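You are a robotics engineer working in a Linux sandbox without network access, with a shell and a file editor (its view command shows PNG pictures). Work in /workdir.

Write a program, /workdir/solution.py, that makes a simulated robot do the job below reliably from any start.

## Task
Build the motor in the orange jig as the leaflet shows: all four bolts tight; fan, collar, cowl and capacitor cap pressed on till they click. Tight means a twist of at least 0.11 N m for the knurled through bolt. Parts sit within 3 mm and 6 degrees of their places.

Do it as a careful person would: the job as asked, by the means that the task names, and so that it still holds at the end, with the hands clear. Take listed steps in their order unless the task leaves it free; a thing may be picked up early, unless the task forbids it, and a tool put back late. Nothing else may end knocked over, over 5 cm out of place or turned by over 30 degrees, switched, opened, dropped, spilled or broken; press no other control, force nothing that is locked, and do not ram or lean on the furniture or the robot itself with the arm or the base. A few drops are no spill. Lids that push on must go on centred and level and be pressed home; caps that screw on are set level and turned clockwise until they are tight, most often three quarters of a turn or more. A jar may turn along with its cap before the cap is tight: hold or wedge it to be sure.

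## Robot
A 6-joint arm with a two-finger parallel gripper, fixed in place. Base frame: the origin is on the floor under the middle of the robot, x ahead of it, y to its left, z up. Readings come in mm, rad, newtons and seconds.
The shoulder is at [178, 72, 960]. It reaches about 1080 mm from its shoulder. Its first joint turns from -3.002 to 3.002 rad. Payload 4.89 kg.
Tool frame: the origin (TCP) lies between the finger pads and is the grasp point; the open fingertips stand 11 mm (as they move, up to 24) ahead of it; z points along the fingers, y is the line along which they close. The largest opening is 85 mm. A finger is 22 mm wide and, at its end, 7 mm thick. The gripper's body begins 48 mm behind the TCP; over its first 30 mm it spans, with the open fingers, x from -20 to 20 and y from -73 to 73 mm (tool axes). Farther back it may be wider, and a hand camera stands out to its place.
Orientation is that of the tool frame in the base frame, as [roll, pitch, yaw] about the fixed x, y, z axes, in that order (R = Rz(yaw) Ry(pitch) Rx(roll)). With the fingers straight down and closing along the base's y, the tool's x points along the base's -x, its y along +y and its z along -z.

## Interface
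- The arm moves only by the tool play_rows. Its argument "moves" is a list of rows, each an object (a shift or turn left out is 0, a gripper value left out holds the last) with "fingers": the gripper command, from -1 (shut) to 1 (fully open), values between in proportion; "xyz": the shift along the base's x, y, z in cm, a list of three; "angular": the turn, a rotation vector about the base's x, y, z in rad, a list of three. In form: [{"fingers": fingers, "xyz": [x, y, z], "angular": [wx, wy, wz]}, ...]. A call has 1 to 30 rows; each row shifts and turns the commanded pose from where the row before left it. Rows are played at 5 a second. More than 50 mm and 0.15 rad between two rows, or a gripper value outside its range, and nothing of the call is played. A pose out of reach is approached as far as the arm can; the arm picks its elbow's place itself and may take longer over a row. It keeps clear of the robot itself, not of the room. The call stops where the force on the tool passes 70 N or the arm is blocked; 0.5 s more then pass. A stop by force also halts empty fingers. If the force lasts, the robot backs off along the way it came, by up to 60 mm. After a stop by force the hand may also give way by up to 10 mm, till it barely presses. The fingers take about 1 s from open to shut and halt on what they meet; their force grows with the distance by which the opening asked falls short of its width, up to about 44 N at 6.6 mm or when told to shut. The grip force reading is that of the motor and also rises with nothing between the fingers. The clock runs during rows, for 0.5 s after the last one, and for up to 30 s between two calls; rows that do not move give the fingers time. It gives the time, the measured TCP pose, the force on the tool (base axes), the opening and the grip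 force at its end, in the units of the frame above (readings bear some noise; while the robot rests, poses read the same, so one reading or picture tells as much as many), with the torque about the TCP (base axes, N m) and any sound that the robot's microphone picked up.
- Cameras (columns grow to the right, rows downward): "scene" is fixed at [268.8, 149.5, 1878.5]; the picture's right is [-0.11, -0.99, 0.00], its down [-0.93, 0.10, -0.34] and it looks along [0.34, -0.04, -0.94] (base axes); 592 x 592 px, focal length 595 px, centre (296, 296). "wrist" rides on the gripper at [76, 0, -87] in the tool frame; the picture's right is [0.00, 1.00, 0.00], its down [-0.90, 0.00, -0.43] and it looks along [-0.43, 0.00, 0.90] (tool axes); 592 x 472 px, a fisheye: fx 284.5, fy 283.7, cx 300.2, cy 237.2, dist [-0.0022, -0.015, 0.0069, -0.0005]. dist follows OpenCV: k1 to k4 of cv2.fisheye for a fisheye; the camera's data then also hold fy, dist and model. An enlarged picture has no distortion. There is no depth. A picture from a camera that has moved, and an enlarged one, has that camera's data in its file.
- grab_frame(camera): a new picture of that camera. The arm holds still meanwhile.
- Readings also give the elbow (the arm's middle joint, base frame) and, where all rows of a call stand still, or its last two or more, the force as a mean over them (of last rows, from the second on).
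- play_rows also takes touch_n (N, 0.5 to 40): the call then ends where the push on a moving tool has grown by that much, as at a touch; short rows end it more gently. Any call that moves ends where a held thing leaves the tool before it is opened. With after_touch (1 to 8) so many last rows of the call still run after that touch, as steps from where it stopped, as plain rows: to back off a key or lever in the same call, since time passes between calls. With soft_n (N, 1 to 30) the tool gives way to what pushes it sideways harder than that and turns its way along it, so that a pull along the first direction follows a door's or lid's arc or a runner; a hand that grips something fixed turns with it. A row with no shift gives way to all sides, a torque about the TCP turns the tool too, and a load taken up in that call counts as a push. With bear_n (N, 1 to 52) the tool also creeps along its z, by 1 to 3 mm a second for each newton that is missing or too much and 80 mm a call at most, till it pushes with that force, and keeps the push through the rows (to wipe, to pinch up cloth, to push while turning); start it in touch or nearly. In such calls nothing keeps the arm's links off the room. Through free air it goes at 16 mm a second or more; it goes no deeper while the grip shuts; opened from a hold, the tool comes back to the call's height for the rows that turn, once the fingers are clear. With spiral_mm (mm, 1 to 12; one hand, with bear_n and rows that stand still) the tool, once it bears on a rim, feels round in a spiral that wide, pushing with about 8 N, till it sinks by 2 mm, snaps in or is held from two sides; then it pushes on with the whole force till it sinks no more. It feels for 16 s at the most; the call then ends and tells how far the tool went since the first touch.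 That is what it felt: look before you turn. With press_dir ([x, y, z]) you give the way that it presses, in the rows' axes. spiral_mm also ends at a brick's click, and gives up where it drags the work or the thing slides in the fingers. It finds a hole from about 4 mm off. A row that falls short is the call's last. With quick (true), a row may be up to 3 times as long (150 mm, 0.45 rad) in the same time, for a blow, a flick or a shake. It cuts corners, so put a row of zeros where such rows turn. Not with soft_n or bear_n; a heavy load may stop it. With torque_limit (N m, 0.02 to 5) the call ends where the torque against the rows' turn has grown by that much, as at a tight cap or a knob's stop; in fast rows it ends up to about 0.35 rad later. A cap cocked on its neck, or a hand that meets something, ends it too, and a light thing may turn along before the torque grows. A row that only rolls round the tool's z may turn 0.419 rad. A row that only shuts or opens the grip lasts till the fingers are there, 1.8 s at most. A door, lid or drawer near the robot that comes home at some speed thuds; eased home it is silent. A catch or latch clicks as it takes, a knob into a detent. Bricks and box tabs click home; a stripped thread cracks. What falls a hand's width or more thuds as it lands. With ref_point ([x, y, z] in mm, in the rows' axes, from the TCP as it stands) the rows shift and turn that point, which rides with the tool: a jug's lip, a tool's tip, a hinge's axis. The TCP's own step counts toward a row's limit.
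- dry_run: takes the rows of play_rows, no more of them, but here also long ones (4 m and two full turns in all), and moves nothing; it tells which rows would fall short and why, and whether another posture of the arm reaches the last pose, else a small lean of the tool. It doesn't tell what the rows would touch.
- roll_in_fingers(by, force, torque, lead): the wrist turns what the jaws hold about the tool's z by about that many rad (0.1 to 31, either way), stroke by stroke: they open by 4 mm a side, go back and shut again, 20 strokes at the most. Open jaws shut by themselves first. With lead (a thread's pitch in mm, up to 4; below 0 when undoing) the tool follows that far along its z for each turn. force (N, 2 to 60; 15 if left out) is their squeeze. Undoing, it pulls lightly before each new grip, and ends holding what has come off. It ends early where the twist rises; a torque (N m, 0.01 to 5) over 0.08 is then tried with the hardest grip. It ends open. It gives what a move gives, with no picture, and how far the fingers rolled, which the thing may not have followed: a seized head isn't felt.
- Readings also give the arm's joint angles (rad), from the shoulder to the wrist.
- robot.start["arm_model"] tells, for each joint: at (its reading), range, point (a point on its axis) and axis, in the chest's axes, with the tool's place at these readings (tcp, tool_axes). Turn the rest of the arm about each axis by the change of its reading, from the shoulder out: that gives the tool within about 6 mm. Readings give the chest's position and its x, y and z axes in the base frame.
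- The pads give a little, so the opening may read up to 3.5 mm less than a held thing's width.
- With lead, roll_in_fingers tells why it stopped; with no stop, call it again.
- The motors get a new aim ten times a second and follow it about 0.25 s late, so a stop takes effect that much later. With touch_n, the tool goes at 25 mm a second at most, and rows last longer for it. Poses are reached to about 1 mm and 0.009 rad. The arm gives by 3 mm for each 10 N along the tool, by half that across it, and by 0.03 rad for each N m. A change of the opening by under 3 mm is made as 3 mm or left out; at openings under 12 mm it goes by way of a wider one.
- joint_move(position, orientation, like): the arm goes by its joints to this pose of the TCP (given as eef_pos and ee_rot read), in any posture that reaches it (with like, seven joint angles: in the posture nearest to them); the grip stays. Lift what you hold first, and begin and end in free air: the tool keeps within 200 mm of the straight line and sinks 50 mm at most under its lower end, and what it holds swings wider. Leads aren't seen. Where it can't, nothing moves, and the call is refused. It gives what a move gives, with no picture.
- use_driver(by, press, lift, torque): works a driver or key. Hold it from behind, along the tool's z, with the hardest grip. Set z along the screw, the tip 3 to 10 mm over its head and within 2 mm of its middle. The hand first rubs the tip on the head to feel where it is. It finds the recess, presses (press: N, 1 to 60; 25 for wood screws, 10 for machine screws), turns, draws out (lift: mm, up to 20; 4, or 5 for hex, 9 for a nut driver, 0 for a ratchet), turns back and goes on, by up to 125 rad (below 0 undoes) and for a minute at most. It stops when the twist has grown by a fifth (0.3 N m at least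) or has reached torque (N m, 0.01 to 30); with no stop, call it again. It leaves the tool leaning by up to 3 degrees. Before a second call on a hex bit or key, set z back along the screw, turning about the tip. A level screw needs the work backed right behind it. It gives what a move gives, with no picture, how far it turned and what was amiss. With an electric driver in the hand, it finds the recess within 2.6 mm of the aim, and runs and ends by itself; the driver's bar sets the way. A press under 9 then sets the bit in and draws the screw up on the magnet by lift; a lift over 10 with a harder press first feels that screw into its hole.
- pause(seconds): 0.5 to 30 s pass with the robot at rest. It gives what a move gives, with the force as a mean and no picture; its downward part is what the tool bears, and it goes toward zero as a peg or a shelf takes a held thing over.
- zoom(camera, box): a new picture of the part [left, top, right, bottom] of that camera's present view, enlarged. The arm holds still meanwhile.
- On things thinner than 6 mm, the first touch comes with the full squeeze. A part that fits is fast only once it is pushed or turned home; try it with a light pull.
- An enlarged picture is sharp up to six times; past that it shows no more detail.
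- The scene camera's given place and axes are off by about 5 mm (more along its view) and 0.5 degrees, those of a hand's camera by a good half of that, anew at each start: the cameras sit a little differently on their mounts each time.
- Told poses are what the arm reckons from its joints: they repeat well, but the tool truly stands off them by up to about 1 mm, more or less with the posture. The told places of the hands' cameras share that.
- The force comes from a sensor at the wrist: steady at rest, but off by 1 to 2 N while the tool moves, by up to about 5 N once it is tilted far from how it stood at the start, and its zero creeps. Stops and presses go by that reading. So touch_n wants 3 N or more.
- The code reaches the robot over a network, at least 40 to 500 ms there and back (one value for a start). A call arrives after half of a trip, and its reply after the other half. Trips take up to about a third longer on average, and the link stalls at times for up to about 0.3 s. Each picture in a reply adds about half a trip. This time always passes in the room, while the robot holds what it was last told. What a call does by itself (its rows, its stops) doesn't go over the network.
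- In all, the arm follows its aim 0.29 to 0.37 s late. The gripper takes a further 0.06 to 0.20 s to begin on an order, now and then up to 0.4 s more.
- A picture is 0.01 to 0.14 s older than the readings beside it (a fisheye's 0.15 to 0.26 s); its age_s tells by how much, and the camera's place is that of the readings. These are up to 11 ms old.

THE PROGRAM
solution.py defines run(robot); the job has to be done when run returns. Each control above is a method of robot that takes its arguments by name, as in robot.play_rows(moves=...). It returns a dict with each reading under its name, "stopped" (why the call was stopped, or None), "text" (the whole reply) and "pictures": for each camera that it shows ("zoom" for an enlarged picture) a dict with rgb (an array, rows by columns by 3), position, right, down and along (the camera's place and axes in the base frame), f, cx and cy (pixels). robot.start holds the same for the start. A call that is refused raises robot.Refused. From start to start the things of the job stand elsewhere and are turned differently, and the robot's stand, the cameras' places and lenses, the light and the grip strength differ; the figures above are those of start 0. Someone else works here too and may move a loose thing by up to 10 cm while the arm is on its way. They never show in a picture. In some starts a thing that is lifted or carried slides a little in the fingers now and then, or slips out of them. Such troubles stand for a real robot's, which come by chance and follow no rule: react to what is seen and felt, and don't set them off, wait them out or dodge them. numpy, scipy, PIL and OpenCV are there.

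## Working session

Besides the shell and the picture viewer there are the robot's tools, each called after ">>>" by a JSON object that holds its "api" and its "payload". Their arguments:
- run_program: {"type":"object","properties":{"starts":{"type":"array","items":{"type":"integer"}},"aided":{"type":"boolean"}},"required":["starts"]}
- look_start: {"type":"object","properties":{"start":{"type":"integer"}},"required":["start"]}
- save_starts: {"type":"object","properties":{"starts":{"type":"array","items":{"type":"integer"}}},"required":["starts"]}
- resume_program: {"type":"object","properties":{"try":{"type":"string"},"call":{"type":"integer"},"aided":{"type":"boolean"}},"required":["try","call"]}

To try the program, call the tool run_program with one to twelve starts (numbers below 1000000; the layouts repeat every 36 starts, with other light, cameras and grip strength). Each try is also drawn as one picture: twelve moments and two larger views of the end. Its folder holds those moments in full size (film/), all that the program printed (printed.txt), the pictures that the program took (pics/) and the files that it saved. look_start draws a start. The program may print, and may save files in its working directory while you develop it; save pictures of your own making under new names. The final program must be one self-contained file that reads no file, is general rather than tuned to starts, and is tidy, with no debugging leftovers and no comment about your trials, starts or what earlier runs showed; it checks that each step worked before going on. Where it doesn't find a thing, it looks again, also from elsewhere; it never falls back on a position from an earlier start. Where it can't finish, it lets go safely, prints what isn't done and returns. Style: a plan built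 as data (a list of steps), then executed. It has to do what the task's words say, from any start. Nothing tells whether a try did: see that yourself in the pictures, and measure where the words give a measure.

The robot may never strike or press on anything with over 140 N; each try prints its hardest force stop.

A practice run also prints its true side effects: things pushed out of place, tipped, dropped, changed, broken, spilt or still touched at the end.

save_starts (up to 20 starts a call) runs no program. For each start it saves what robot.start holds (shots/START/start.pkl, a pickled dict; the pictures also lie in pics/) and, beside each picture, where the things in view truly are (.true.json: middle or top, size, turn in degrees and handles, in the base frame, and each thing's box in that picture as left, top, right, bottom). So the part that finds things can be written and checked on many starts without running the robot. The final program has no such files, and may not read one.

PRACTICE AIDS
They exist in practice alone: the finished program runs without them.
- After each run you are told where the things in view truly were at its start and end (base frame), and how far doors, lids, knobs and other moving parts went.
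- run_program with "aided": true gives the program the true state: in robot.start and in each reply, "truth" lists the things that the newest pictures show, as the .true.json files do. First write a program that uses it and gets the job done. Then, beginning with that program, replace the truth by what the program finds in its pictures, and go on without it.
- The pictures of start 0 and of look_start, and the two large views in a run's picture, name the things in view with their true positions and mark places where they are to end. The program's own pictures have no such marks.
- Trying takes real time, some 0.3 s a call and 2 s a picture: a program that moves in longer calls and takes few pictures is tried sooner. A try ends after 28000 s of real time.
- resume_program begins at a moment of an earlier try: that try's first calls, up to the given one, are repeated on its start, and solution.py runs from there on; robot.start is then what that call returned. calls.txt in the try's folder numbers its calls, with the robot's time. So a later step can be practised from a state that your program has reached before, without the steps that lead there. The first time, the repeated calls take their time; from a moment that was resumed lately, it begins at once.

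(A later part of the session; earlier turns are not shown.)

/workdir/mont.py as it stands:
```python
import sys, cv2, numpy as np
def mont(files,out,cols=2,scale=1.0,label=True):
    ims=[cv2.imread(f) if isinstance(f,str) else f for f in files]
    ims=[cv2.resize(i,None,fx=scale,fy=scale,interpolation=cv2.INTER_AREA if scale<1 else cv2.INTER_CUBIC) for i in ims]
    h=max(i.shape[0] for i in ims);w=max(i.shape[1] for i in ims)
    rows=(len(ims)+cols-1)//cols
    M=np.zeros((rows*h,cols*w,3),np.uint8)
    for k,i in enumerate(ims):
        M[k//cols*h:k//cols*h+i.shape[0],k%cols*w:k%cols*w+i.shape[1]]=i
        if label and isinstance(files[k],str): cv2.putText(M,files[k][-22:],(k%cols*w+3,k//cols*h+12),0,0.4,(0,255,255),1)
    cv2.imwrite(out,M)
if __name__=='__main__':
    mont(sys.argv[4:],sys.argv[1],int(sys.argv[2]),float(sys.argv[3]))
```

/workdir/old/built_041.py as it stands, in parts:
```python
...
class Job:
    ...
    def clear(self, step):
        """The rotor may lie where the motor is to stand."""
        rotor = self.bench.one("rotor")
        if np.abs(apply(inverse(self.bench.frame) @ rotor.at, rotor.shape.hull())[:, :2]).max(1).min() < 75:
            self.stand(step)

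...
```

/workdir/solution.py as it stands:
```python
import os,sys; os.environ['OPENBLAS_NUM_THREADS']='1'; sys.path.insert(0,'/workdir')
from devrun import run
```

>>> {"api": "run_program", "payload": {"starts": [180,182,185,184,187,189,191,195,198,199], "aided": true}}

```text
start 180: the program ran to its end; ended at 894 s after 458 calls; force stops 0; side effects: none; picture: runs/042_start180/film.png
truly, at the start (base frame, mm): front end shield middle [555.0, 239.0, 749.0], turned -123.0 degrees; ball bearing middle [782.0, 107.0, 744.0], turned 162.0 degrees; teal motor stator middle [742.0, 222.0, 777.0], turned 80.0 degrees; motor rotor middle [881.0, -272.0, 760.0], turned -8.0 degrees; brass spacer sleeve middle [782.0, -226.0, 749.0], turned -174.0 degrees; ball bearing middle [599.0, -10.0, 744.0], turned 15.0 degrees; red fibre washer middle [521.0, -300.0, 755.0], turned -75.0 degrees; rear end shield middle [556.0, 500.0, 750.0], turned -27.0 degrees; white run capacitor middle [635.0, -345.0, 767.0], turned -75.0 degrees; knurled through bolt middle [710.0, -146.0, 790.0], turned -90.0 degrees; knurled through bolt middle [710.0, -178.0, 790.0], turned -90.0 degrees; knurled through bolt middle [710.0, -210.0, 790.0], turned -90.0 degrees; knurled through bolt middle [710.0, -242.0, 790.0], turned -90.0 degrees; white cooling fan middle [556.0, -172.0, 751.0], turned 92.0 degrees; black fan collar middle [702.0, -5.0, 744.0], turned 35.0 degrees; teal fan cowl middle [712.0, 501.0, 769.0], turned -25.0 degrees
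truly, at the end (base frame, mm): front end shield middle [620.0, 69.0, 783.0], turned 180.0 degrees; teal motor stator middle [619.0, 58.0, 819.0], turned -90.0 degrees; motor rotor middle [620.0, 69.0, 826.0], turned 84.0 degrees; red fibre washer middle [619.0, 69.0, 864.0], turned -71.0 degrees; rear end shield middle [619.0, 69.0, 860.0], turned -90.0 degrees; white run capacitor middle [635.0, -345.0, 767.0], turned -75.0 degrees; knurled through bolt middle [652.0, 36.0, 828.0], turned 150.0 degrees; knurled through bolt middle [653.0, 102.0, 828.0], turned 179.0 degrees; knurled through bolt middle [587.0, 102.0, 828.0], turned -60.0 degrees; knurled through bolt middle [587.0, 36.0, 828.0], turned -75.0 degrees; white cooling fan middle [556.0, -172.0, 751.0], turned 92.0 degrees; black fan collar middle [702.0, -5.0, 744.0], turned 35.0 degrees; teal fan cowl middle [712.0, 501.0, 769.0], turned -25.0 degrees; black capacitor cap middle [499.0, 249.0, 747.0], turned -35.0 degrees; motor leaflet middle [939.0, 165.0, 873.0], turned -96.0 degrees; washer rest middle [521.0, -300.0, 747.0], turned -75.0 degrees
bolt 1: a part slipped out of the fingers
bolt 2: a part slipped out of the fingers
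bolt 2: the fingers missed the bolt
bolt 3: a part slipped out of the fingers
bolt 4: a part slipped out of the fingers
The motor is built.

start 182: the program ran to its end; ended at 2077 s after 864 calls; force stops 0; side effects: none; picture: runs/042_start182/film.png
truly, at the start (base frame, mm): front end shield middle [195.0, 552.0, 749.0], turned -23.0 degrees; ball bearing middle [531.0, 398.0, 744.0], turned -77.0 degrees; teal motor stator middle [368.0, 637.0, 777.0], turned -141.0 degrees; motor rotor middle [756.0, 184.0, 760.0], turned 180.0 degrees; brass spacer sleeve middle [310.0, 377.0, 749.0], turned 90.0 degrees; ball bearing middle [784.0, 491.0, 744.0], turned -70.0 degrees; red fibre washer middle [534.0, 228.0, 755.0], turned -58.0 degrees; rear end shield middle [241.0, 732.0, 750.0], turned 76.0 degrees; white run capacitor middle [440.0, 333.0, 767.0], turned 81.0 degrees; knurled through bolt middle [641.0, 434.0, 790.0], turned -45.0 degrees; knurled through bolt middle [663.0, 412.0, 790.0], turned -45.0 degrees; knurled through bolt middle [686.0, 389.0, 790.0], turned -45.0 degrees; knurled through bolt middle [709.0, 366.0, 790.0], turned -45.0 degrees; white cooling fan middle [617.0, 308.0, 751.0], turned 14.0 degrees; black fan collar middle [502.0, 646.0, 744.0], turned -86.0 degrees; teal fan cowl middle [208.0, 937.0, 769.0], turned 51.0 degrees
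truly, at the end (base frame, mm): front end shield middle [424.0, 523.0, 783.0], turned -45.0 degrees; teal motor stator middle [432.0, 515.0, 819.0], turned -45.0 degrees; motor rotor middle [424.0, 523.0, 826.0], turned 146.0 degrees; rear end shield middle [424.0, 523.0, 860.0], turned 45.0 degrees; white run capacitor middle [440.0, 333.0, 767.0], turned 81.0 degrees; knurled through bolt middle [471.0, 523.0, 828.0], turned 63.0 degrees; knurled through bolt middle [424.0, 570.0, 828.0], turned -129.0 degrees; knurled through bolt middle [378.0, 524.0, 828.0], turned -151.0 degrees; knurled through bolt middle [424.0, 477.0, 828.0], turned -110.0 degrees; white cooling fan middle [617.0, 308.0, 751.0], turned 14.0 degrees; black fan collar middle [502.0, 646.0, 744.0], turned -86.0 degrees; teal fan cowl middle [208.0, 937.0, 769.0], turned 51.0 degrees; black capacitor cap middle [212.0, 567.0, 747.0], turned 94.0 degrees; washer rest middle [534.0, 228.0, 747.0], turned -58.0 degrees; motor leaflet middle [642.0, 730.0, 873.0], turned -51.0 degrees
bolt 1: a part slipped out of the fingers
bolt 1: the bolt is not where it was
bolt 1: the bolt does not go in
bolt 1: the bolt is not where it was
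bolt 1: the bolt is not where it was
bolt 1: the bolt is not where it was
bolt 1: the bolt does not go in
bolt 1: the bolt is not on its seat
bolt 2: a part slipped out of the fingers
bolt 2: the bolt does not go in
bolt 3: a part slipped out of the fingers
bolt 3: the bolt is not where it was
bolt 4: a part slipped out of the fingers
The motor is built.

start 185: the program ran to its end; ended at 1123 s after 469 calls; force stops 0; side effects: none; picture: runs/042_start185/film.png
truly, at the start (base frame, mm): front end shield middle [372.0, 898.0, 749.0], turned -150.0 degrees; ball bearing middle [782.0, 375.0, 744.0], turned 31.0 degrees; teal motor stator middle [406.0, 706.0, 777.0], turned 88.0 degrees; motor rotor middle [891.0, 337.0, 760.0], turned -26.0 degrees; brass spacer sleeve middle [565.0, 459.0, 749.0], turned 133.0 degrees; ball bearing middle [750.0, 276.0, 744.0], turned 103.0 degrees; red fibre washer middle [703.0, 231.0, 755.0], turned -41.0 degrees; rear end shield middle [426.0, 506.0, 750.0], turned 134.0 degrees; white run capacitor middle [712.0, 423.0, 767.0], turned 147.0 degrees; knurled through bolt middle [747.0, 470.0, 790.0], turned -45.0 degrees; knurled through bolt middle [769.0, 447.0, 790.0], turned -45.0 degrees; knurled through bolt middle [792.0, 424.0, 790.0], turned -45.0 degrees; knurled through bolt middle [815.0, 402.0, 790.0], turned -45.0 degrees; white cooling fan middle [625.0, 354.0, 751.0], turned 164.0 degrees; black fan collar middle [669.0, 652.0, 744.0], turned -33.0 degrees; teal fan cowl middle [218.0, 776.0, 769.0], turned -109.0 degrees
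truly, at the end (base frame, mm): front end shield middle [530.0, 559.0, 783.0], turned -135.0 degrees; teal motor stator middle [538.0, 552.0, 819.0], turned -45.0 degrees; motor rotor middle [530.0, 559.0, 826.0], turned 146.0 degrees; red fibre washer middle [531.0, 560.0, 864.0], turned -28.0 degrees; rear end shield middle [530.0, 560.0, 860.0], turned 135.0 degrees; white run capacitor middle [712.0, 423.0, 767.0], turned 147.0 degrees; knurled through bolt middle [577.0, 559.0, 828.0], turned 125.0 degrees; knurled through bolt middle [530.0, 606.0, 828.0], turned -134.0 degrees; knurled through bolt middle [484.0, 559.0, 828.0], turned -174.0 degrees; knurled through bolt middle [531.0, 512.0, 828.0], turned -44.0 degrees; white cooling fan middle [625.0, 354.0, 751.0], turned 164.0 degrees; black fan collar middle [669.0, 652.0, 744.0], turned -33.0 degrees; teal fan cowl middle [218.0, 776.0, 769.0], turned -109.0 degrees; black capacitor cap middle [486.0, 433.0, 747.0], turned 122.0 degrees; washer rest middle [703.0, 231.0, 747.0], turned -41.0 degrees; motor leaflet middle [726.0, 804.0, 873.0], turned -40.0 degrees
rear bearing: the bearing is not where it was
bolt 1: a part slipped out of the fingers
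bolt 2: a part slipped out of the fingers
bolt 2: a part slipped out of the fingers
bolt 2: the bolt did not stay where it was put
bolt 2: the bolt is not where it was
bolt 3: a part slipped out of the fingers
bolt 4: a part slipped out of the fingers
The motor is built.

start 184: the program ran to its end; ended at 763 s after 448 calls; force stops 0; side effects: none; picture: runs/042_start184/film.png
truly, at the start (base frame, mm): front end shield middle [358.0, 458.0, 749.0], turned 20.0 degrees; ball bearing middle [702.0, 530.0, 744.0], turned -140.0 degrees; teal motor stator middle [371.0, 734.0, 777.0], turned 151.0 degrees; motor rotor middle [591.0, 585.0, 760.0], turned -52.0 degrees; brass spacer sleeve middle [835.0, 381.0, 749.0], turned 102.0 degrees; ball bearing middle [476.0, 388.0, 744.0], turned 152.0 degrees; red fibre washer middle [714.0, 298.0, 755.0], turned -79.0 degrees; rear end shield middle [156.0, 676.0, 750.0], turned -73.0 degrees; white run capacitor middle [675.0, 380.0, 767.0], turned -177.0 degrees; knurled through bolt middle [711.0, 434.0, 790.0], turned -45.0 degrees; knurled through bolt middle [734.0, 412.0, 790.0], turned -45.0 degrees; knurled through bolt middle [757.0, 389.0, 790.0], turned -45.0 degrees; knurled through bolt middle [779.0, 366.0, 790.0], turned -45.0 degrees; white cooling fan middle [448.0, 614.0, 751.0], turned -127.0 degrees; black fan collar middle [570.0, 292.0, 744.0], turned -14.0 degrees; teal fan cowl middle [266.0, 861.0, 769.0], turned 131.0 degrees
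truly, at the end (base frame, mm): teal motor stator middle [503.0, 515.0, 819.0], turned -46.0 degrees; rear end shield middle [495.0, 524.0, 860.0], turned -136.0 degrees; knurled through bolt middle [711.0, 434.0, 790.0], turned -45.0 degrees; knurled through bolt middle [734.0, 412.0, 790.0], turned -45.0 degrees; knurled through bolt middle [757.0, 389.0, 790.0], turned -45.0 degrees; knurled through bolt middle [779.0, 366.0, 790.0], turned -45.0 degrees; white cooling fan middle [495.0, 524.0, 884.0], turned -53.0 degrees; teal fan cowl middle [495.0, 524.0, 882.0], turned 134.0 degrees; black capacitor cap middle [540.0, 478.0, 846.0], turned 100.0 degrees; washer rest middle [714.0, 298.0, 747.0], turned -79.0 degrees; motor leaflet middle [755.0, 739.0, 873.0], turned -48.0 degrees
rotor: a part slipped out of the fingers
sleeve: a part slipped out of the fingers
rear bearing: a part slipped out of the fingers
washer: a part slipped out of the fingers
washer: the fingers missed the washer
washer: there is no room to take the washer
The motor is built.

start 187: the program ran to its end; ended at 1548 s after 902 calls; force stops 0; side effects: none; picture: runs/042_start187/film.png
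truly, at the start (base frame, mm): front end shield middle [307.0, 594.0, 749.0], turned 12.0 degrees; ball bearing middle [651.0, 260.0, 744.0], turned 85.0 degrees; teal motor stator middle [376.0, 745.0, 777.0], turned 96.0 degrees; motor rotor middle [605.0, 654.0, 760.0], turned -162.0 degrees; brass spacer sleeve middle [769.0, 504.0, 749.0], turned 168.0 degrees; ball bearing middle [688.0, 548.0, 744.0], turned 100.0 degrees; red fibre washer middle [539.0, 243.0, 755.0], turned -57.0 degrees; rear end shield middle [164.0, 728.0, 750.0], turned -19.0 degrees; white run capacitor middle [657.0, 604.0, 767.0], turned 129.0 degrees; knurled through bolt middle [676.0, 470.0, 790.0], turned -45.0 degrees; knurled through bolt middle [699.0, 447.0, 790.0], turned -45.0 degrees; knurled through bolt middle [721.0, 424.0, 790.0], turned -45.0 degrees; knurled through bolt middle [744.0, 402.0, 790.0], turned -45.0 degrees; white cooling fan middle [766.0, 305.0, 751.0], turned 5.0 degrees; black fan collar middle [515.0, 623.0, 744.0], turned -107.0 degrees; teal fan cowl middle [314.0, 943.0, 769.0], turned -152.0 degrees
truly, at the end (base frame, mm): front end shield middle [432.0, 552.0, 779.0], turned 61.0 degrees; ball bearing middle [651.0, 260.0, 744.0], turned 85.0 degrees; teal motor stator middle [376.0, 745.0, 777.0], turned 96.0 degrees; motor rotor middle [605.0, 654.0, 760.0], turned -162.0 degrees; brass spacer sleeve middle [769.0, 504.0, 749.0], turned 168.0 degrees; ball bearing middle [688.0, 548.0, 744.0], turned 100.0 degrees; red fibre washer middle [539.0, 243.0, 755.0], turned -57.0 degrees; rear end shield middle [164.0, 728.0, 750.0], turned -19.0 degrees; white run capacitor middle [657.0, 604.0, 767.0], turned 129.0 degrees; knurled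 through bolt middle [676.0, 470.0, 790.0], turned -45.0 degrees; knurled through bolt middle [699.0, 447.0, 790.0], turned -45.0 degrees; knurled through bolt middle [721.0, 424.0, 790.0], turned -45.0 degrees; knurled through bolt middle [744.0, 402.0, 790.0], turned -45.0 degrees; white cooling fan middle [766.0, 305.0, 751.0], turned 5.0 degrees; black fan collar middle [515.0, 623.0, 744.0], turned -107.0 degrees; teal fan cowl middle [314.0, 943.0, 769.0], turned -152.0 degrees
front shield: a part slipped out of the fingers
front shield: not to be seen: front shield
front shield: not to be seen: front shield
front shield: not to be seen: front shield
front shield: not to be seen: front shield
front shield: not to be seen: front shield
front shield: not to be seen: front shield
front shield: not to be seen: front shield
front shield: not to be seen: front shield
front shield: not to be seen: front shield
Not done: front shield, front bearing, stator, rotor upright in the rack, rotor, sleeve, rear bearing, washer, rear shield, fan, collar, cowl, capacitor, capacitor cap, hands clear

start 189: the program ran to its end; ended at 811 s after 415 calls; force stops 0; side effects: none; picture: runs/042_start189/film.png
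truly, at the start (base frame, mm): front end shield middle [496.0, -344.0, 749.0], turned 7.0 degrees; ball bearing middle [452.0, -830.0, 744.0], turned 41.0 degrees; teal motor stator middle [644.0, -367.0, 777.0], turned 47.0 degrees; motor rotor middle [325.0, -500.0, 760.0], turned 21.0 degrees; brass spacer sleeve middle [296.0, -599.0, 749.0], turned 80.0 degrees; ball bearing middle [523.0, -726.0, 744.0], turned 169.0 degrees; red fibre washer middle [184.0, -682.0, 755.0], turned -161.0 degrees; rear end shield middle [726.0, -207.0, 750.0], turned -136.0 degrees; white run capacitor middle [261.0, -563.0, 767.0], turned 32.0 degrees; knurled through bolt middle [399.0, -747.0, 790.0], turned -135.0 degrees; knurled through bolt middle [376.0, -769.0, 790.0], turned -135.0 degrees; knurled through bolt middle [354.0, -792.0, 790.0], turned -135.0 degrees; knurled through bolt middle [331.0, -815.0, 790.0], turned -135.0 degrees; white cooling fan middle [202.0, -854.0, 751.0], turned -82.0 degrees; black fan collar middle [589.0, -615.0, 744.0], turned 65.0 degrees; teal fan cowl middle [867.0, -316.0, 769.0], turned -98.0 degrees
truly, at the end (base frame, mm): front end shield middle [488.0, -530.0, 783.0], turned -45.0 degrees; teal motor stator middle [480.0, -538.0, 819.0], turned -135.0 degrees; rear end shield middle [487.0, -530.0, 860.0], turned -135.0 degrees; knurled through bolt middle [399.0, -747.0, 790.0], turned -135.0 degrees; knurled through bolt middle [376.0, -769.0, 790.0], turned -135.0 degrees; knurled through bolt middle [331.0, -815.0, 790.0], turned -135.0 degrees; white cooling fan middle [488.0, -530.0, 884.0], turned -113.0 degrees; teal fan cowl middle [487.0, -530.0, 882.0], turned -134.0 degrees; black capacitor cap middle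 [443.0, -575.0, 846.0], turned -6.0 degrees; washer rest middle [184.0, -682.0, 747.0], turned -161.0 degrees; motor leaflet middle [730.0, -765.0, 873.0], turned -135.0 degrees
fan: a part slipped out of the fingers
collar: a part slipped out of the fingers
cowl: a part slipped out of the fingers
capacitor: a part slipped out of the fingers
capacitor cap: a part slipped out of the fingers
The motor is built.

start 191: the program ran to its end; ended at 815 s after 480 calls; force stops 0; side effects: none; picture: runs/042_start191/film.png
truly, at the start (base frame, mm): front end shield middle [343.0, 434.0, 749.0], turned 138.0 degrees; ball bearing middle [602.0, 446.0, 744.0], turned -52.0 degrees; teal motor stator middle [384.0, 653.0, 777.0], turned 165.0 degrees; motor rotor middle [830.0, 204.0, 760.0], turned 156.0 degrees; brass spacer sleeve middle [725.0, 446.0, 749.0], turned -13.0 degrees; ball bearing middle [493.0, 265.0, 744.0], turned -58.0 degrees; red fibre washer middle [541.0, 171.0, 755.0], turned -49.0 degrees; rear end shield middle [148.0, 684.0, 750.0], turned -151.0 degrees; white run capacitor middle [802.0, 324.0, 767.0], turned -115.0 degrees; knurled through bolt middle [711.0, 364.0, 790.0], turned -45.0 degrees; knurled through bolt middle [734.0, 341.0, 790.0], turned -45.0 degrees; knurled through bolt middle [756.0, 318.0, 790.0], turned -45.0 degrees; knurled through bolt middle [779.0, 296.0, 790.0], turned -45.0 degrees; white cooling fan middle [629.0, 294.0, 751.0], turned 165.0 degrees; black fan collar middle [758.0, 402.0, 744.0], turned -143.0 degrees; teal fan cowl middle [327.0, 862.0, 769.0], turned -114.0 degrees
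truly, at the end (base frame, mm): front end shield middle [495.0, 453.0, 783.0], turned 135.0 degrees; teal motor stator middle [503.0, 446.0, 819.0], turned -45.0 degrees; rear end shield middle [495.0, 454.0, 860.0], turned 135.0 degrees; white run capacitor middle [540.0, 410.0, 818.0], turned -89.0 degrees; knurled through bolt middle [711.0, 364.0, 790.0], turned -45.0 degrees; knurled through bolt middle [734.0, 341.0, 790.0], turned -45.0 degrees; knurled through bolt middle [756.0, 318.0, 790.0], turned -45.0 degrees; knurled through bolt middle [779.0, 296.0, 790.0], turned -45.0 degrees; white cooling fan middle [495.0, 454.0, 884.0], turned 127.0 degrees; teal fan cowl middle [495.0, 454.0, 882.0], turned -134.0 degrees; black capacitor cap middle [540.0, 410.0, 846.0], turned -180.0 degrees; motor leaflet middle [730.0, 648.0, 873.0], turned -47.0 degrees; washer rest middle [541.0, 171.0, 747.0], turned -49.0 degrees
front bearing: a part slipped out of the fingers
rotor: a part slipped out of the fingers
rotor: a part slipped out of the fingers
sleeve: a part slipped out of the fingers
fan: a part slipped out of the fingers
collar: the collar is not where it was
capacitor: a part slipped out of the fingers
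The motor is built.

start 195: the program ran to its end; ended at 1227 s after 481 calls; force stops 0; side effects: none; picture: runs/042_start195/film.png
truly, at the start (base frame, mm): front end shield middle [372.0, 636.0, 749.0], turned -149.0 degrees; ball bearing middle [647.0, 701.0, 744.0], turned 57.0 degrees; teal motor stator middle [448.0, 829.0, 777.0], turned 54.0 degrees; motor rotor middle [601.0, 432.0, 760.0], turned 117.0 degrees; brass spacer sleeve middle [648.0, 385.0, 749.0], turned 49.0 degrees; ball bearing middle [716.0, 435.0, 744.0], turned 31.0 degrees; red fibre washer middle [712.0, 285.0, 755.0], turned -18.0 degrees; rear end shield middle [272.0, 729.0, 750.0], turned -114.0 degrees; white run capacitor middle [620.0, 652.0, 767.0], turned -160.0 degrees; knurled through bolt middle [782.0, 505.0, 790.0], turned -45.0 degrees; knurled through bolt middle [805.0, 482.0, 790.0], turned -45.0 degrees; knurled through bolt middle [827.0, 460.0, 790.0], turned -45.0 degrees; knurled through bolt middle [850.0, 437.0, 790.0], turned -45.0 degrees; white cooling fan middle [437.0, 543.0, 751.0], turned -70.0 degrees; black fan collar middle [464.0, 430.0, 744.0], turned -135.0 degrees; teal fan cowl middle [345.0, 948.0, 769.0], turned 100.0 degrees
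truly, at the end (base frame, mm): front end shield middle [566.0, 594.0, 783.0], turned -135.0 degrees; teal motor stator middle [573.0, 586.0, 819.0], turned -45.0 degrees; rear end shield middle [566.0, 594.0, 860.0], turned -135.0 degrees; knurled through bolt middle [612.0, 594.0, 824.0], turned 12.0 degrees; knurled through bolt middle [565.0, 641.0, 824.0], turned -4.0 degrees; knurled through bolt middle [519.0, 594.0, 824.0], turned 0.0 degrees; knurled through bolt middle [566.0, 548.0, 824.0], turned -41.0 degrees; white cooling fan middle [566.0, 594.0, 884.0], turned -70.0 degrees; teal fan cowl middle [566.0, 594.0, 882.0], turned 45.0 degrees; black capacitor cap middle [611.0, 550.0, 846.0], turned 58.0 degrees; motor leaflet middle [825.0, 747.0, 873.0], turned -49.0 degrees; washer rest middle [712.0, 285.0, 747.0], turned -18.0 degrees
The motor is built.

start 198: the program ran to its end; ended at 1149 s after 407 calls; force stops 0; side effects: none; picture: runs/042_start198/film.png
truly, at the start (base frame, mm): front end shield middle [437.0, 507.0, 749.0], turned -89.0 degrees; ball bearing middle [807.0, 288.0, 744.0], turned -131.0 degrees; teal motor stator middle [459.0, 710.0, 777.0], turned 73.0 degrees; motor rotor middle [666.0, 259.0, 760.0], turned 65.0 degrees; brass spacer sleeve middle [914.0, 262.0, 749.0], turned -128.0 degrees; ball bearing middle [788.0, 523.0, 744.0], turned 53.0 degrees; red fibre washer middle [722.0, 219.0, 755.0], turned -48.0 degrees; rear end shield middle [303.0, 600.0, 750.0], turned -97.0 degrees; white run capacitor middle [680.0, 565.0, 767.0], turned -129.0 degrees; knurled through bolt middle [817.0, 399.0, 790.0], turned -45.0 degrees; knurled through bolt middle [840.0, 376.0, 790.0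], turned -45.0 degrees; knurled through bolt middle [863.0, 354.0, 790.0], turned -45.0 degrees; knurled through bolt middle [885.0, 331.0, 790.0], turned -45.0 degrees; white cooling fan middle [681.0, 420.0, 751.0], turned 7.0 degrees; black fan collar middle [739.0, 347.0, 744.0], turned 46.0 degrees; teal fan cowl middle [332.0, 822.0, 769.0], turned -12.0 degrees
truly, at the end (base frame, mm): teal motor stator middle [609.0, 480.0, 819.0], turned -46.0 degrees; rear end shield middle [601.0, 488.0, 860.0], turned -136.0 degrees; knurled through bolt middle [648.0, 487.0, 824.0], turned -18.0 degrees; knurled through bolt middle [602.0, 535.0, 824.0], turned -14.0 degrees; knurled through bolt middle [554.0, 488.0, 824.0], turned -9.0 degrees; knurled through bolt middle [601.0, 441.0, 824.0], turned -49.0 degrees; white cooling fan middle [601.0, 488.0, 884.0], turned -99.0 degrees; teal fan cowl middle [601.0, 488.0, 882.0], turned -46.0 degrees; black capacitor cap middle [646.0, 443.0, 846.0], turned -63.0 degrees; motor leaflet middle [844.0, 671.0, 873.0], turned -44.0 degrees; washer rest middle [722.0, 219.0, 747.0], turned -48.0 degrees
The motor is built.

start 199: the program ran to its end; ended at 1273 s after 445 calls; force stops 0; side effects: none; picture: runs/042_start199/film.png
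truly, at the start (base frame, mm): front end shield middle [599.0, -48.0, 749.0], turned 7.0 degrees; ball bearing middle [656.0, -522.0, 744.0], turned 107.0 degrees; teal motor stator middle [780.0, -96.0, 777.0], turned 132.0 degrees; motor rotor middle [634.0, -282.0, 760.0], turned -94.0 degrees; brass spacer sleeve middle [693.0, -254.0, 749.0], turned 59.0 degrees; ball bearing middle [686.0, -405.0, 744.0], turned -127.0 degrees; red fibre washer middle [506.0, -494.0, 755.0], turned -66.0 degrees; rear end shield middle [601.0, 111.0, 750.0], turned -150.0 degrees; white run capacitor middle [624.0, -451.0, 767.0], turned 15.0 degrees; knurled through bolt middle [760.0, -396.0, 790.0], turned -90.0 degrees; knurled through bolt middle [760.0, -428.0, 790.0], turned -90.0 degrees; knurled through bolt middle [760.0, -460.0, 790.0], turned -90.0 degrees; knurled through bolt middle [760.0, -492.0, 790.0], turned -90.0 degrees; white cooling fan middle [548.0, -193.0, 751.0], turned -79.0 degrees; black fan collar middle [631.0, -367.0, 744.0], turned 83.0 degrees; teal fan cowl middle [851.0, 154.0, 769.0], turned -85.0 degrees
truly, at the end (base frame, mm): front end shield middle [670.0, -180.0, 783.0], turned 0.0 degrees; teal motor stator middle [670.0, -191.0, 819.0], turned -90.0 degrees; rear end shield middle [670.0, -179.0, 860.0], turned 180.0 degrees; white run capacitor middle [670.0, -243.0, 818.0], turned 151.0 degrees; knurled through bolt middle [703.0, -213.0, 824.0], turned -77.0 degrees; knurled through bolt middle [703.0, -147.0, 824.0], turned -74.0 degrees; knurled through bolt middle [637.0, -147.0, 824.0], turned -71.0 degrees; knurled through bolt middle [637.0, -213.0, 824.0], turned -90.0 degrees; white cooling fan middle [670.0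, -180.0, 884.0], turned -79.0 degrees; teal fan cowl middle [670.0, -179.0, 882.0], turned -90.0 degrees; black capacitor cap middle [670.0, -243.0, 846.0], turned 98.0 degrees; motor leaflet middle [986.0, -184.0, 873.0], turned -88.0 degrees; washer rest middle [506.0, -494.0, 747.0], turned -66.0 degrees
The motor is built.
```

```bash
cd /workdir && cp old/built_041.py solution.py
grep -v "^ *#[0-9]* [0-9]*s " runs/042_start187/log.txt | sed -n 1,200p | awk '/== front shield/{f=1} f' | cut -c1-210 | head -30; ls runs/042_start187/ | head -60 | tr '\n' ' '
```

```text
== front shield at call 100, clock 148.4, real 245, cpu 48
   grasp front shield 0 0 40
   #102 locate front shield: moved [ 0.39  0.15 -0.08] [-0. -0. -0.] share 0.93 at [306.5 594.2   0.1] ERR [-0.5  0.2 -2. ] tilt 0
   #104 locate front shield: moved [ 0.39  0.24 -0.19] [-0.  0. -0.] share 0.91 at [306.9 594.5  -0.1] ERR [-0.1  0.5 -2.2] tilt 0
   #109 hold front shield: moved [-0.09  0.08 -0.04] [-0.1 -0.  -0. ] share 0.90 at [306.5 594.4  13.6] ERR [ 0.5  0.4 -2.5] tilt 0
   ** dropped on purpose at [459.88 558.63  55.69]
!! front shield: a part slipped out of the fingers
   #116 locate front shield: moved [ 3.99  0.66 -0.04] [-0.   0.   0.2] share 0.27 at [463.4 559.2  34. ] ERR [31.4  7.2  1.9] tilt 38
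   #123 scan front shield: moved [-3.42  2.76 -0.01] [ 0.  -0.  -0.4] share 0.11 at [178.6 548.5  -0. ] ERR [-253.4   -3.5  -32.1] tilt 38
   #178 scan front shield: moved [-2.04 -3.07  0.03] [-0. -0.  0.] share 0.16 at [333.8 614.5   0. ] ERR [-98.2  62.6 -32.1] tilt 38
   #179 scan front shield: moved [ 0.09 -0.89  0.05] [0.  0.  0.3] share 0.16 at [326.4 554.    0. ] ERR [-105.6    2.   -32. ] tilt 38
   #191 scan front shield: moved [-0.8  -1.08  0.05] [ 0.  -0.   0.2] share 0.21 at [378.1 626.4   0.1] ERR [-53.9  74.4 -32. ] tilt 38
   #199 scan front shield: moved [ 0.44 -0.03  0.02] [ 0.   0.  -1.1] share 0.18 at [326.  654.4   0. ] ERR [-106.   102.4  -32.1] tilt 38
   #200 scan front shield: moved [ 35.84 -25.49  14.44] [-25.9 -12.3   0.6] share 0.44 at [416.8 656.1  14.4] ERR [-16.7 107.1 -18.5] tilt 38
!! front shield: not to be seen: front shield
   #203 locate front shield: moved [ 1.84  2.57 -0.06] [-0.   0.  -0.3] share 0.23 at [461.2 561.1  33.9] ERR [29.2  9.1  1.9] tilt 38
   #208 scan front shield: moved [-2.02  0.36 -0.01] [ 0.  -0.   0.6] share 0.12 at [181.7 543.5  -0. ] ERR [-250.3   -8.5  -32.1] tilt 38
   #259 scan front shield: moved [ 0.96  1.82 -0.03] [ 0.   0.  -0.5] share 0.27 at [1133.   378.8   -0. ] ERR [ 701.  -173.2  -32.1] tilt 38
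   #262 scan front shield: moved [3.17 0.83 0.03] [-0.  0.  0.] share 0.16 at [337.8 603.4   0. ] ERR [-94.1  51.4 -32.1] tilt 38
   #263 scan front shield: moved [ 0.48 -0.48 -0.03] [-0.   0.   0.3] share 0.15 at [327.8 555.5  -0. ] ERR [-104.2    3.5  -32.1] tilt 38
   #267 scan front shield: moved [ 1.66 -1.24  0.01] [-0.   0.  -0.2] share 0.13 at [ 88.9 786.1  -0. ] ERR [-343.1  234.1  -32.1] tilt 38
   #272 scan front shield: moved [-1.55  2.36  0.04] [ 0.  -0.  -0.2] share 0.17 at [ 60.2 647.5   0. ] ERR [-371.8   95.5  -32. ] tilt 38
   #281 scan front shield: moved [-1.76  0.35 -0.01] [-0.   0.  -0.2] share 0.15 at [464.3 261.7  -0. ] ERR [  32.3 -290.2  -32.1] tilt 38
!! front shield: not to be seen: front shield
   #288 locate front shield: moved [ 0.89  4.05 -0.15] [-0.   0.  -0.2] share 0.26 at [460.3 562.6  33.9] ERR [28.3 10.6  1.8] tilt 38
   #293 scan front shield: moved [-0.16 -0.05  0.  ] [-0.   0.  -0.3] share 0.30 at [421.  563.2   6. ] ERR [-11.   11.2 -26.1] tilt 38
   #294 scan front shield: moved [-0.44 -0.21 -0.01] [0.  0.  0.1] share 0.13 at [183.  543.4  -0. ] ERR [-249.    -8.6  -32.1] tilt 38
   #347 scan front shield: moved [-2.29 -1.95  0.02] [-0.  -0.   0.4] share 0.26 at [912.  157.6   0. ] ERR [ 480.  -394.4  -32.1] tilt 38
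   #363 scan front shield: moved [-2.99 -2.42  0.04] [-0.   0.  -0.2] share 0.18 at [371.7 614.4   0. ] ERR [-60.3  62.4 -32.1] tilt 38
   #369 scan front shield: moved [ 18.6  -34.57  14.31] [-24.7 -20.3  -4.1] share 0.33 at [391.2 578.   14.3] ERR [-43.1  29.  -18.8] tilt 38
calls.txt film film.png j log.txt o_019_scan_rack_53.jpg o_027_scan_fan_49.jpg o_031_scan_rotor_67.jpg o_033_scan_bearing_66.jpg o_034_scan_bearing_67.jpg o_035_scan_sleeve_67.jpg o_037_scan_cap_63.jpg o_038_scan_collar_67.jpg o_044_size_rotor_13.jpg o_044_size_rotor_63.jpg o_044_size_rotor_66.jpg o_047_scan_rear_shield_13.jpg o_048_scan_front_shield_63.jpg o_049_scan_stator_13.jpg o_050_scan_cowl_66.jpg o_059_size_stator_13.jpg o_059_size_stator_57.jpg o_059_size_stator_63.jpg o_062_scan_capacitor_7.jpg o_072_scan_capacitor_66.jpg o_080_scan_washer_66.jpg o_081_rest_rest_66.jpg o_087_size_washer_10.jpg o_087_size_washer_60.jpg o_087_size_washer_63.jpg o_095_scan_capacitor_66.jpg o_100_scan_capacitor_54.jpg o_102_locate_front_shield_67.jpg o_104_locate_front_shield_67.jpg o_109_hold_front_shield_67.jpg o_116_locate_front_shield_67.jpg o_203_locate_front_shield_67.jpg o_288_locate_front_shield_67.jpg o_374_locate_front_shield_67.jpg o_462_locate_front_shield_67.jpg o_546_locate_front_shield_67.jpg o_631_scan_front_shield_54.jpg o_637_size_front_shield_1.jpg o_637_size_front_shield_4.jpg o_637_size_front_shield_51.jpg o_640_locate_front_shield_67.jpg o_694_scan_front_shield_54.jpg o_700_size_front_shield_1.jpg o_700_size_front_shield_4.jpg o_700_size_front_shield_51.jpg o_732_locate_front_shield_67.jpg o_817_locate_front_shield_67.jpg pics printed.txt solution.py v 
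```

```bash
cd /workdir && python3 mont.py /tmp/m.png 2 0.9 runs/042_start187/o_116_locate_front_shield_67.jpg runs/042_start187/o_637_size_front_shield_1.jpg
```

```text
(no output)
```

View /tmp/m.png

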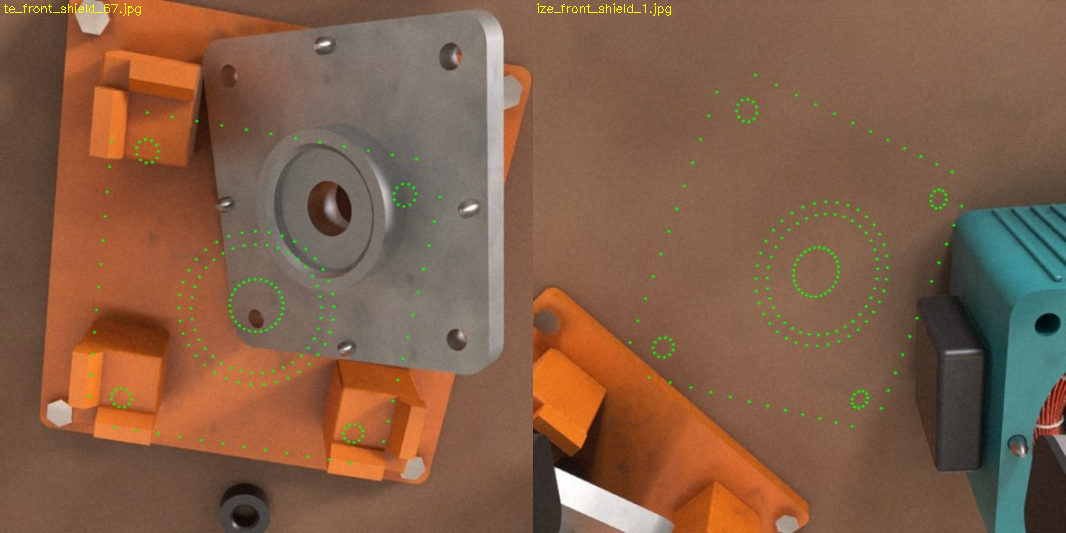

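```bash
cd /workdir && grep -v "^ *#[0-9]* [0-9]*s " runs/042_start182/log.txt | awk '/== bolt 1 /{f=1} /== bolt 3 /{f=0} f' | grep -v "hold-loose\|share 0.[0-3][0-9] at.*scan" | grep -v "scan bolt.*share 0.[0-4]" | sed 's/moved \[[^]]*\] \[[^]]*\]//' | cut -c1-150 | awk '/lowered/{n++; if(n>3) next} !/lowered/{if($0!~/hold/) n=0} {print}' | head -110
```

```text
== bolt 1 at call 232, clock 393.9, real 546, cpu 61
   grasp bolt 0 0 14.8
   #234 locate bolt:  share 0.84 at [640.6 434.    4.2] ERR [-0.4 -0.   0.2] tilt 0
   #239 hold bolt:  share 0.84 at [640.5 433.9  54.1] ERR [ 0.3 -0.3  0.1] tilt 0
   ** dropped on purpose at [576.5  441.08  61.3 ]
!! bolt 1: a part slipped out of the fingers
   #247 scan bolt:  share 0.68 at [626.8 406.4   4.4] ERR [0.  0.9 2. ] tilt 86
   #248 scan bolt:  share -0.15 at [346.3 289.8   2.4] ERR [-201.7 -159.8   -0.2] tilt 86
   #255 size bolt:  share 0.36 at [627.1 407.    2.4] ERR [ 0.4  1.4 -0.2] tilt 86
   #255 size bolt:  share 0.36 at [627.1 407.    2.4] ERR [ 0.4  1.4 -0.2] tilt 86
   #255 size bolt:  share 0.36 at [627.1 407.    2.4] ERR [ 0.4  1.4 -0.2] tilt 86
   #258 scan bolt:  share 0.72 at [627.3 406.3   2. ] ERR [0.7 0.1 2.3] tilt 86
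   #259 scan bolt:  share 0.55 at [375.4 260.2   2.4] ERR [-172.5 -189.3   -0.2] tilt 86
   #266 size bolt:  share 0.41 at [626.9 406.9   2.4] ERR [ 0.2  1.4 -0.2] tilt 86
   #266 size bolt:  share 0.41 at [626.9 406.9   2.4] ERR [ 0.2  1.4 -0.2] tilt 86
   #266 size bolt:  share 0.41 at [626.9 406.9   2.4] ERR [ 0.2  1.4 -0.2] tilt 86
   grasp bolt 1.2 0.0 14.8
   #268 locate bolt:  share 0.49 at [626.5 403.3   2.4] ERR [-0.2 -2.  -0.2] tilt 86
   #270 locate bolt:  share 0.37 at [627.4 405.8   2.4] ERR [ 0.8  0.9 -0.2] tilt 86
!! bolt 1: the bolt is not where it was
   #274 scan bolt:  share 0.72 at [626.  404.2   3.3] ERR [-0.8 -2.   3.2] tilt 86
   #275 scan bolt:  share -0.15 at [384.5 251.    2.4] ERR [-229.1 -133.    -0.2] tilt 86
   #282 size bolt:  share 0.45 at [626.8 405.4   2.4] ERR [-0.  -0.3 -0.2] tilt 86
   #282 size bolt:  share 0.45 at [626.8 405.4   2.4] ERR [-0.  -0.3 -0.2] tilt 86
   #282 size bolt:  share 0.45 at [626.8 405.4   2.4] ERR [-0.  -0.3 -0.2] tilt 86
   grasp bolt 1.2 0.0 14.8
   #284 locate bolt:  share 0.45 at [627.6 406.6   2.4] ERR [ 0.9  1.2 -0.2] tilt 86
   #286 locate bolt:  share 0.44 at [627.7 406.8   2.4] ERR [ 1.   1.3 -0.2] tilt 86
   #290 hold bolt:  share 0.60 at [627.  406.9  11.4] ERR [ 0.6 -0.7 -3.2] tilt 86
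   #292 hold bolt:  share 0.51 at [471.4 523.  132.2] ERR [ 2.6 -0.8 -0.8] tilt 4
   #292 mark rear shield:  share 0.08 at [424.7 522.9 110.1] ERR [ 0.7 -0.1 -0.5] tilt 0
   lowered 77.23 [ 0.4  -0.12] [-0.5 -2.4  2.4]
   #295 hold bolt:  share 0.48 at [471.4 521.9 118. ] ERR [ 3.1 -0.8 -1. ] tilt 3
   lowered 77.15 [-0.17 -0.6 ] [-0.7 -2.2  2.6]
   lowered 76.94 [0.48 0.81] [-0.7 -2.5  2.5]
   #305 hold bolt:  share 0.48 at [470.6 522.1 118.1] ERR [ 3.4 -0.6  0.1] tilt 4
   #316 hold bolt:  share 0.49 at [472.9 522.1 117.9] ERR [ 3.1 -0.8 -0.1] tilt 4
   #328 hold bolt:  share 0.64 at [471.9 520.8 118.1] ERR [ 3.8 -0.6  0.1] tilt 4
   #339 hold bolt:  share 0.49 at [468.8 523.6 118.1] ERR [ 3.7 -0.2  0.1] tilt 5
!! bolt 1: the bolt does not go in
   #348 hold bolt:  share 0.42 at [627.6 406.5  46. ] ERR [-0.1  0.5 -3.8] tilt 91
   lowered -0.37 [0.47 0.6 ] [-1.1 -1.4  5.2]
   #356 scan bolt:  share 0.68 at [627.9 403.4   7.7] ERR [-0.5 -2.7  3.1] tilt 86
   #364 size bolt:  share 0.32 at [628.7 408.2   2.4] ERR [-0.1  0.4 -0.2] tilt 86
   #364 size bolt:  share 0.32 at [628.7 408.2   2.4] ERR [-0.1  0.4 -0.2] tilt 86
   #364 size bolt:  share 0.32 at [628.7 408.2   2.4] ERR [-0.1  0.4 -0.2] tilt 86
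   #367 scan bolt:  share 0.68 at [627.8 405.4   0.5] ERR [-0.7 -1.8  0. ] tilt 86
   #368 scan bolt:  share 0.60 at [383.6 252.1   2.4] ERR [-166.3 -199.4   -0.2] tilt 86
   #369 scan bolt:  share 0.55 at [326.9 233.8  58.6] ERR [-223.1 -171.4   24.9] tilt 86
   #375 size bolt:  share 0.42 at [628.3 406.3   2.4] ERR [-0.2 -0.5 -0.2] tilt 86
   #375 size bolt:  share 0.42 at [628.3 406.3   2.4] ERR [-0.2 -0.5 -0.2] tilt 86
   #375 size bolt:  share 0.42 at [628.3 406.3   2.4] ERR [-0.2 -0.5 -0.2] tilt 86
   grasp bolt 1.2 0.0 14.8
   #377 locate bolt:  share 0.38 at [628.  404.3   2.4] ERR [-0.5 -2.2 -0.2] tilt 86
!! bolt 1: the bolt is not where it was
   #381 scan bolt:  share 0.76 at [628.  403.9   5.3] ERR [-0.5 -2.3  1.1] tilt 86
   #389 size bolt:  share 0.35 at [628.8 409.3   2.4] ERR [-0.2  0.9 -0.2] tilt 86
   #389 size bolt:  share 0.35 at [628.8 409.3   2.4] ERR [-0.2  0.9 -0.2] tilt 86
   #389 size bolt:  share 0.35 at [628.8 409.3   2.4] ERR [-0.2  0.9 -0.2] tilt 86
   #392 scan bolt:  share 0.61 at [627.6 404.2   2.4] ERR [-0.4 -1.  -0.2] tilt 86
   #393 scan bolt:  share 0.55 at [322.1 232.4  53.7] ERR [-227.1 -172.1   21.5] tilt 86
   #400 size bolt:  share 0.42 at [627.8 405.9  -1.6] ERR [-0.6 -0.5 -3.6] tilt 86
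   #400 size bolt:  share 0.42 at [627.8 405.9  -1.6] ERR [-0.6 -0.5 -3.6] tilt 86
   #400 size bolt:  share 0.42 at [627.8 405.9  -1.6] ERR [-0.6 -0.5 -3.6] tilt 86
   grasp bolt 1.2 0.0 14.8
   #402 locate bolt:  share 0.45 at [627.3 404.6  -1.6] ERR [-1.1 -2.  -3.6] tilt 86
   #404 locate bolt:  share 0.36 at [628.  407.4  -1.6] ERR [-0.4  0.8 -3.6] tilt 86
!! bolt 1: the bolt is not where it was
   #408 scan bolt:  share 0.73 at [627.6 403.8   8.9] ERR [-0.8 -2.4  4.4] tilt 86
   #409 scan bolt:  share -0.15 at [355.1 280.5   2.4] ERR [-194.9 -171.2   -0.2] tilt 86
   #416 size bolt:  share 0.38 at [627.4 404.1   2.4] ERR [-0.8 -1.7 -0.2] tilt 86
   #416 size bolt:  share 0.38 at [627.4 404.1   2.4] ERR [-0.8 -1.7 -0.2] tilt 86
   #416 size bolt:  share 0.38 at [627.4 404.1   2.4] ERR [-0.8 -1.7 -0.2] tilt 86
   #419 scan bolt:  share 0.69 at [628.2 405.    1.9] ERR [-0.3 -1.9  0.3] tilt 86
   #420 scan bolt:  share 0.52 at [384.1 251.8   2.4] ERR [-165.9 -199.8   -0.2] tilt 86
   #421 scan bolt:  share 0.58 at [414.8 220.8   2.4] ERR [-135.1 -230.8   -0.2] tilt 86
   #427 size bolt:  share 0.39 at [627.5 404.4   2.4] ERR [-0.7 -1.2 -0.2] tilt 86
   #427 size bolt:  share 0.39 at [627.5 404.4   2.4] ERR [-0.7 -1.2 -0.2] tilt 86
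   #427 size bolt:  share 0.39 at [627.5 404.4   2.4] ERR [-0.7 -1.2 -0.2] tilt 86
   #430 scan bolt:  share 0.62 at [628.5 407.    2.4] ERR [ 0.2  1.  -0.2] tilt 86
   #431 scan bolt:  share 0.55 at [331.  304.9   2.4] ERR [-218.9 -146.7   -0.2] tilt 86
   #432 scan bolt:  share -0.15 at [251.9 398.    2.4] ERR [-302.7  -57.9   -0.2] tilt 86
   #438 size bolt:  share 0.43 at [628.  406.4   2.4] ERR [-0.6 -0.4 -0.2] tilt 86
   #438 size bolt:  share 0.43 at [628.  406.4   2.4] ERR [-0.6 -0.4 -0.2] tilt 86
   #438 size bolt:  share 0.43 at [628.  406.4   2.4] ERR [-0.6 -0.4 -0.2] tilt 86
   grasp bolt 1.2 0.0 14.8
   #440 locate bolt:  share 0.54 at [628.  404.3   2.4] ERR [-0.4 -2.  -0.2] tilt 86
   #442 locate bolt:  share 0.39 at [628.9 406.9   2.4] ERR [ 0.5  0.4 -0.2] tilt 86
!! bolt 1: the bolt is not where it was
   #446 scan bolt:  share 0.72 at [627.6 404.    4.9] ERR [-0.8 -2.6  2.4] tilt 86
   #447 scan bolt:  share -0.15 at [411.9 223.4   2.4] ERR [-138.2 -228.3   -0.2] tilt 86
   #454 size bolt:  share 0.30 at [627.7 404.5   2.4] ERR [-0.7 -1.8 -0.2] tilt 86
   #454 size bolt:  share 0.30 at [627.7 404.5   2.4] ERR [-0.7 -1.8 -0.2] tilt 86
   #454 size bolt:  share 0.30 at [627.7 404.5   2.4] ERR [-0.7 -1.8 -0.2] tilt 86
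   #457 scan bolt:  share 0.77 at [627.5 405.5   1.1] ERR [-0.8 -2.1  2.2] tilt 86
   #458 scan bolt:  share 0.60 at [416.7 218.9   2.4] ERR [-133.3 -232.7   -0.2] tilt 86
   #465 size bolt:  share 0.42 at [628.  406.4  -1.7] ERR [-0.6 -0.8 -3.5] tilt 86
   #465 size bolt:  share 0.42 at [628.  406.4  -1.7] ERR [-0.6 -0.8 -3.5] tilt 86
   #465 size bolt:  share 0.42 at [628.  406.4  -1.7] ERR [-0.6 -0.8 -3.5] tilt 86
   grasp bolt 1.2 0.0 14.8
   #467 locate bolt:  share 0.49 at [628.5 408.3  -1.7] ERR [-0.1  1.3 -3.5] tilt 86
   #469 locate bolt:  share 0.42 at [628.1 407.5  -1.7] ERR [-0.3  0.8 -3.5] tilt 86
   #473 hold bolt:  share 0.40 at [628.2 408.4  11.7] ERR [-0.4  1.  -4.1] tilt 86
   #475 hold bolt:  share 0.65 at [484.4 523.2 134.7] ERR [ 9.8 -0.1  1.3] tilt 2
   #475 mark rear shield:  share 0.08 at [424.4 523.  110. ] ERR [ 0.4 -0.  -0.5] tilt 0
   lowered 77.18 [ 1.   -0.04] [-0.6 -2.2  1.9]
   #479 hold bolt:  share 0.48 at [471.9 522.5 118. ] ERR [ 9.6 -0.7 -0. ] tilt 9
   lowered 77.1 [-0.33 -0.2 ] [-0.6 -2.1  2.5]
   lowered 77.12 [-1.04  0.02] [-0.6 -2.2  1.8]
   #492 hold bolt:  share 0.45 at [472.2 523.6 117.7] ERR [10.6 -0.3 -0.3] tilt 10
```

```bash
cd /workdir && ls runs/042_start182/o_2[5-9]*bolt* runs/042_start182/o_47*bolt* | xargs -n1 basename | tr '\n' ' '; d=runs/042_start182; python3 mont.py /tmp/m.png 3 0.75 $d/o_255_size_bolt_*.jpg $d/o_270_locate_bolt_*.jpg $d/o_292_hold_bolt_*.jpg $d/o_475_hold_bolt*.jpg
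```

```text
o_255_size_bolt_0.jpg o_255_size_bolt_3.jpg o_255_size_bolt_53.jpg o_258_scan_bolt_62.jpg o_259_scan_bolt_3.jpg o_266_size_bolt_0.jpg o_266_size_bolt_3.jpg o_266_size_bolt_53.jpg o_268_locate_bolt_72.jpg o_270_locate_bolt_72.jpg o_274_scan_bolt_62.jpg o_282_size_bolt_0.jpg o_282_size_bolt_3.jpg o_282_size_bolt_53.jpg o_284_locate_bolt_72.jpg o_286_locate_bolt_72.jpg o_290_hold_bolt_72.jpg o_292_hold_bolt_72.jpg o_295_hold_bolt_62.jpg o_473_hold_bolt_72.jpg o_475_hold_bolt_72.jpg o_479_hold_bolt_62.jpg 
```

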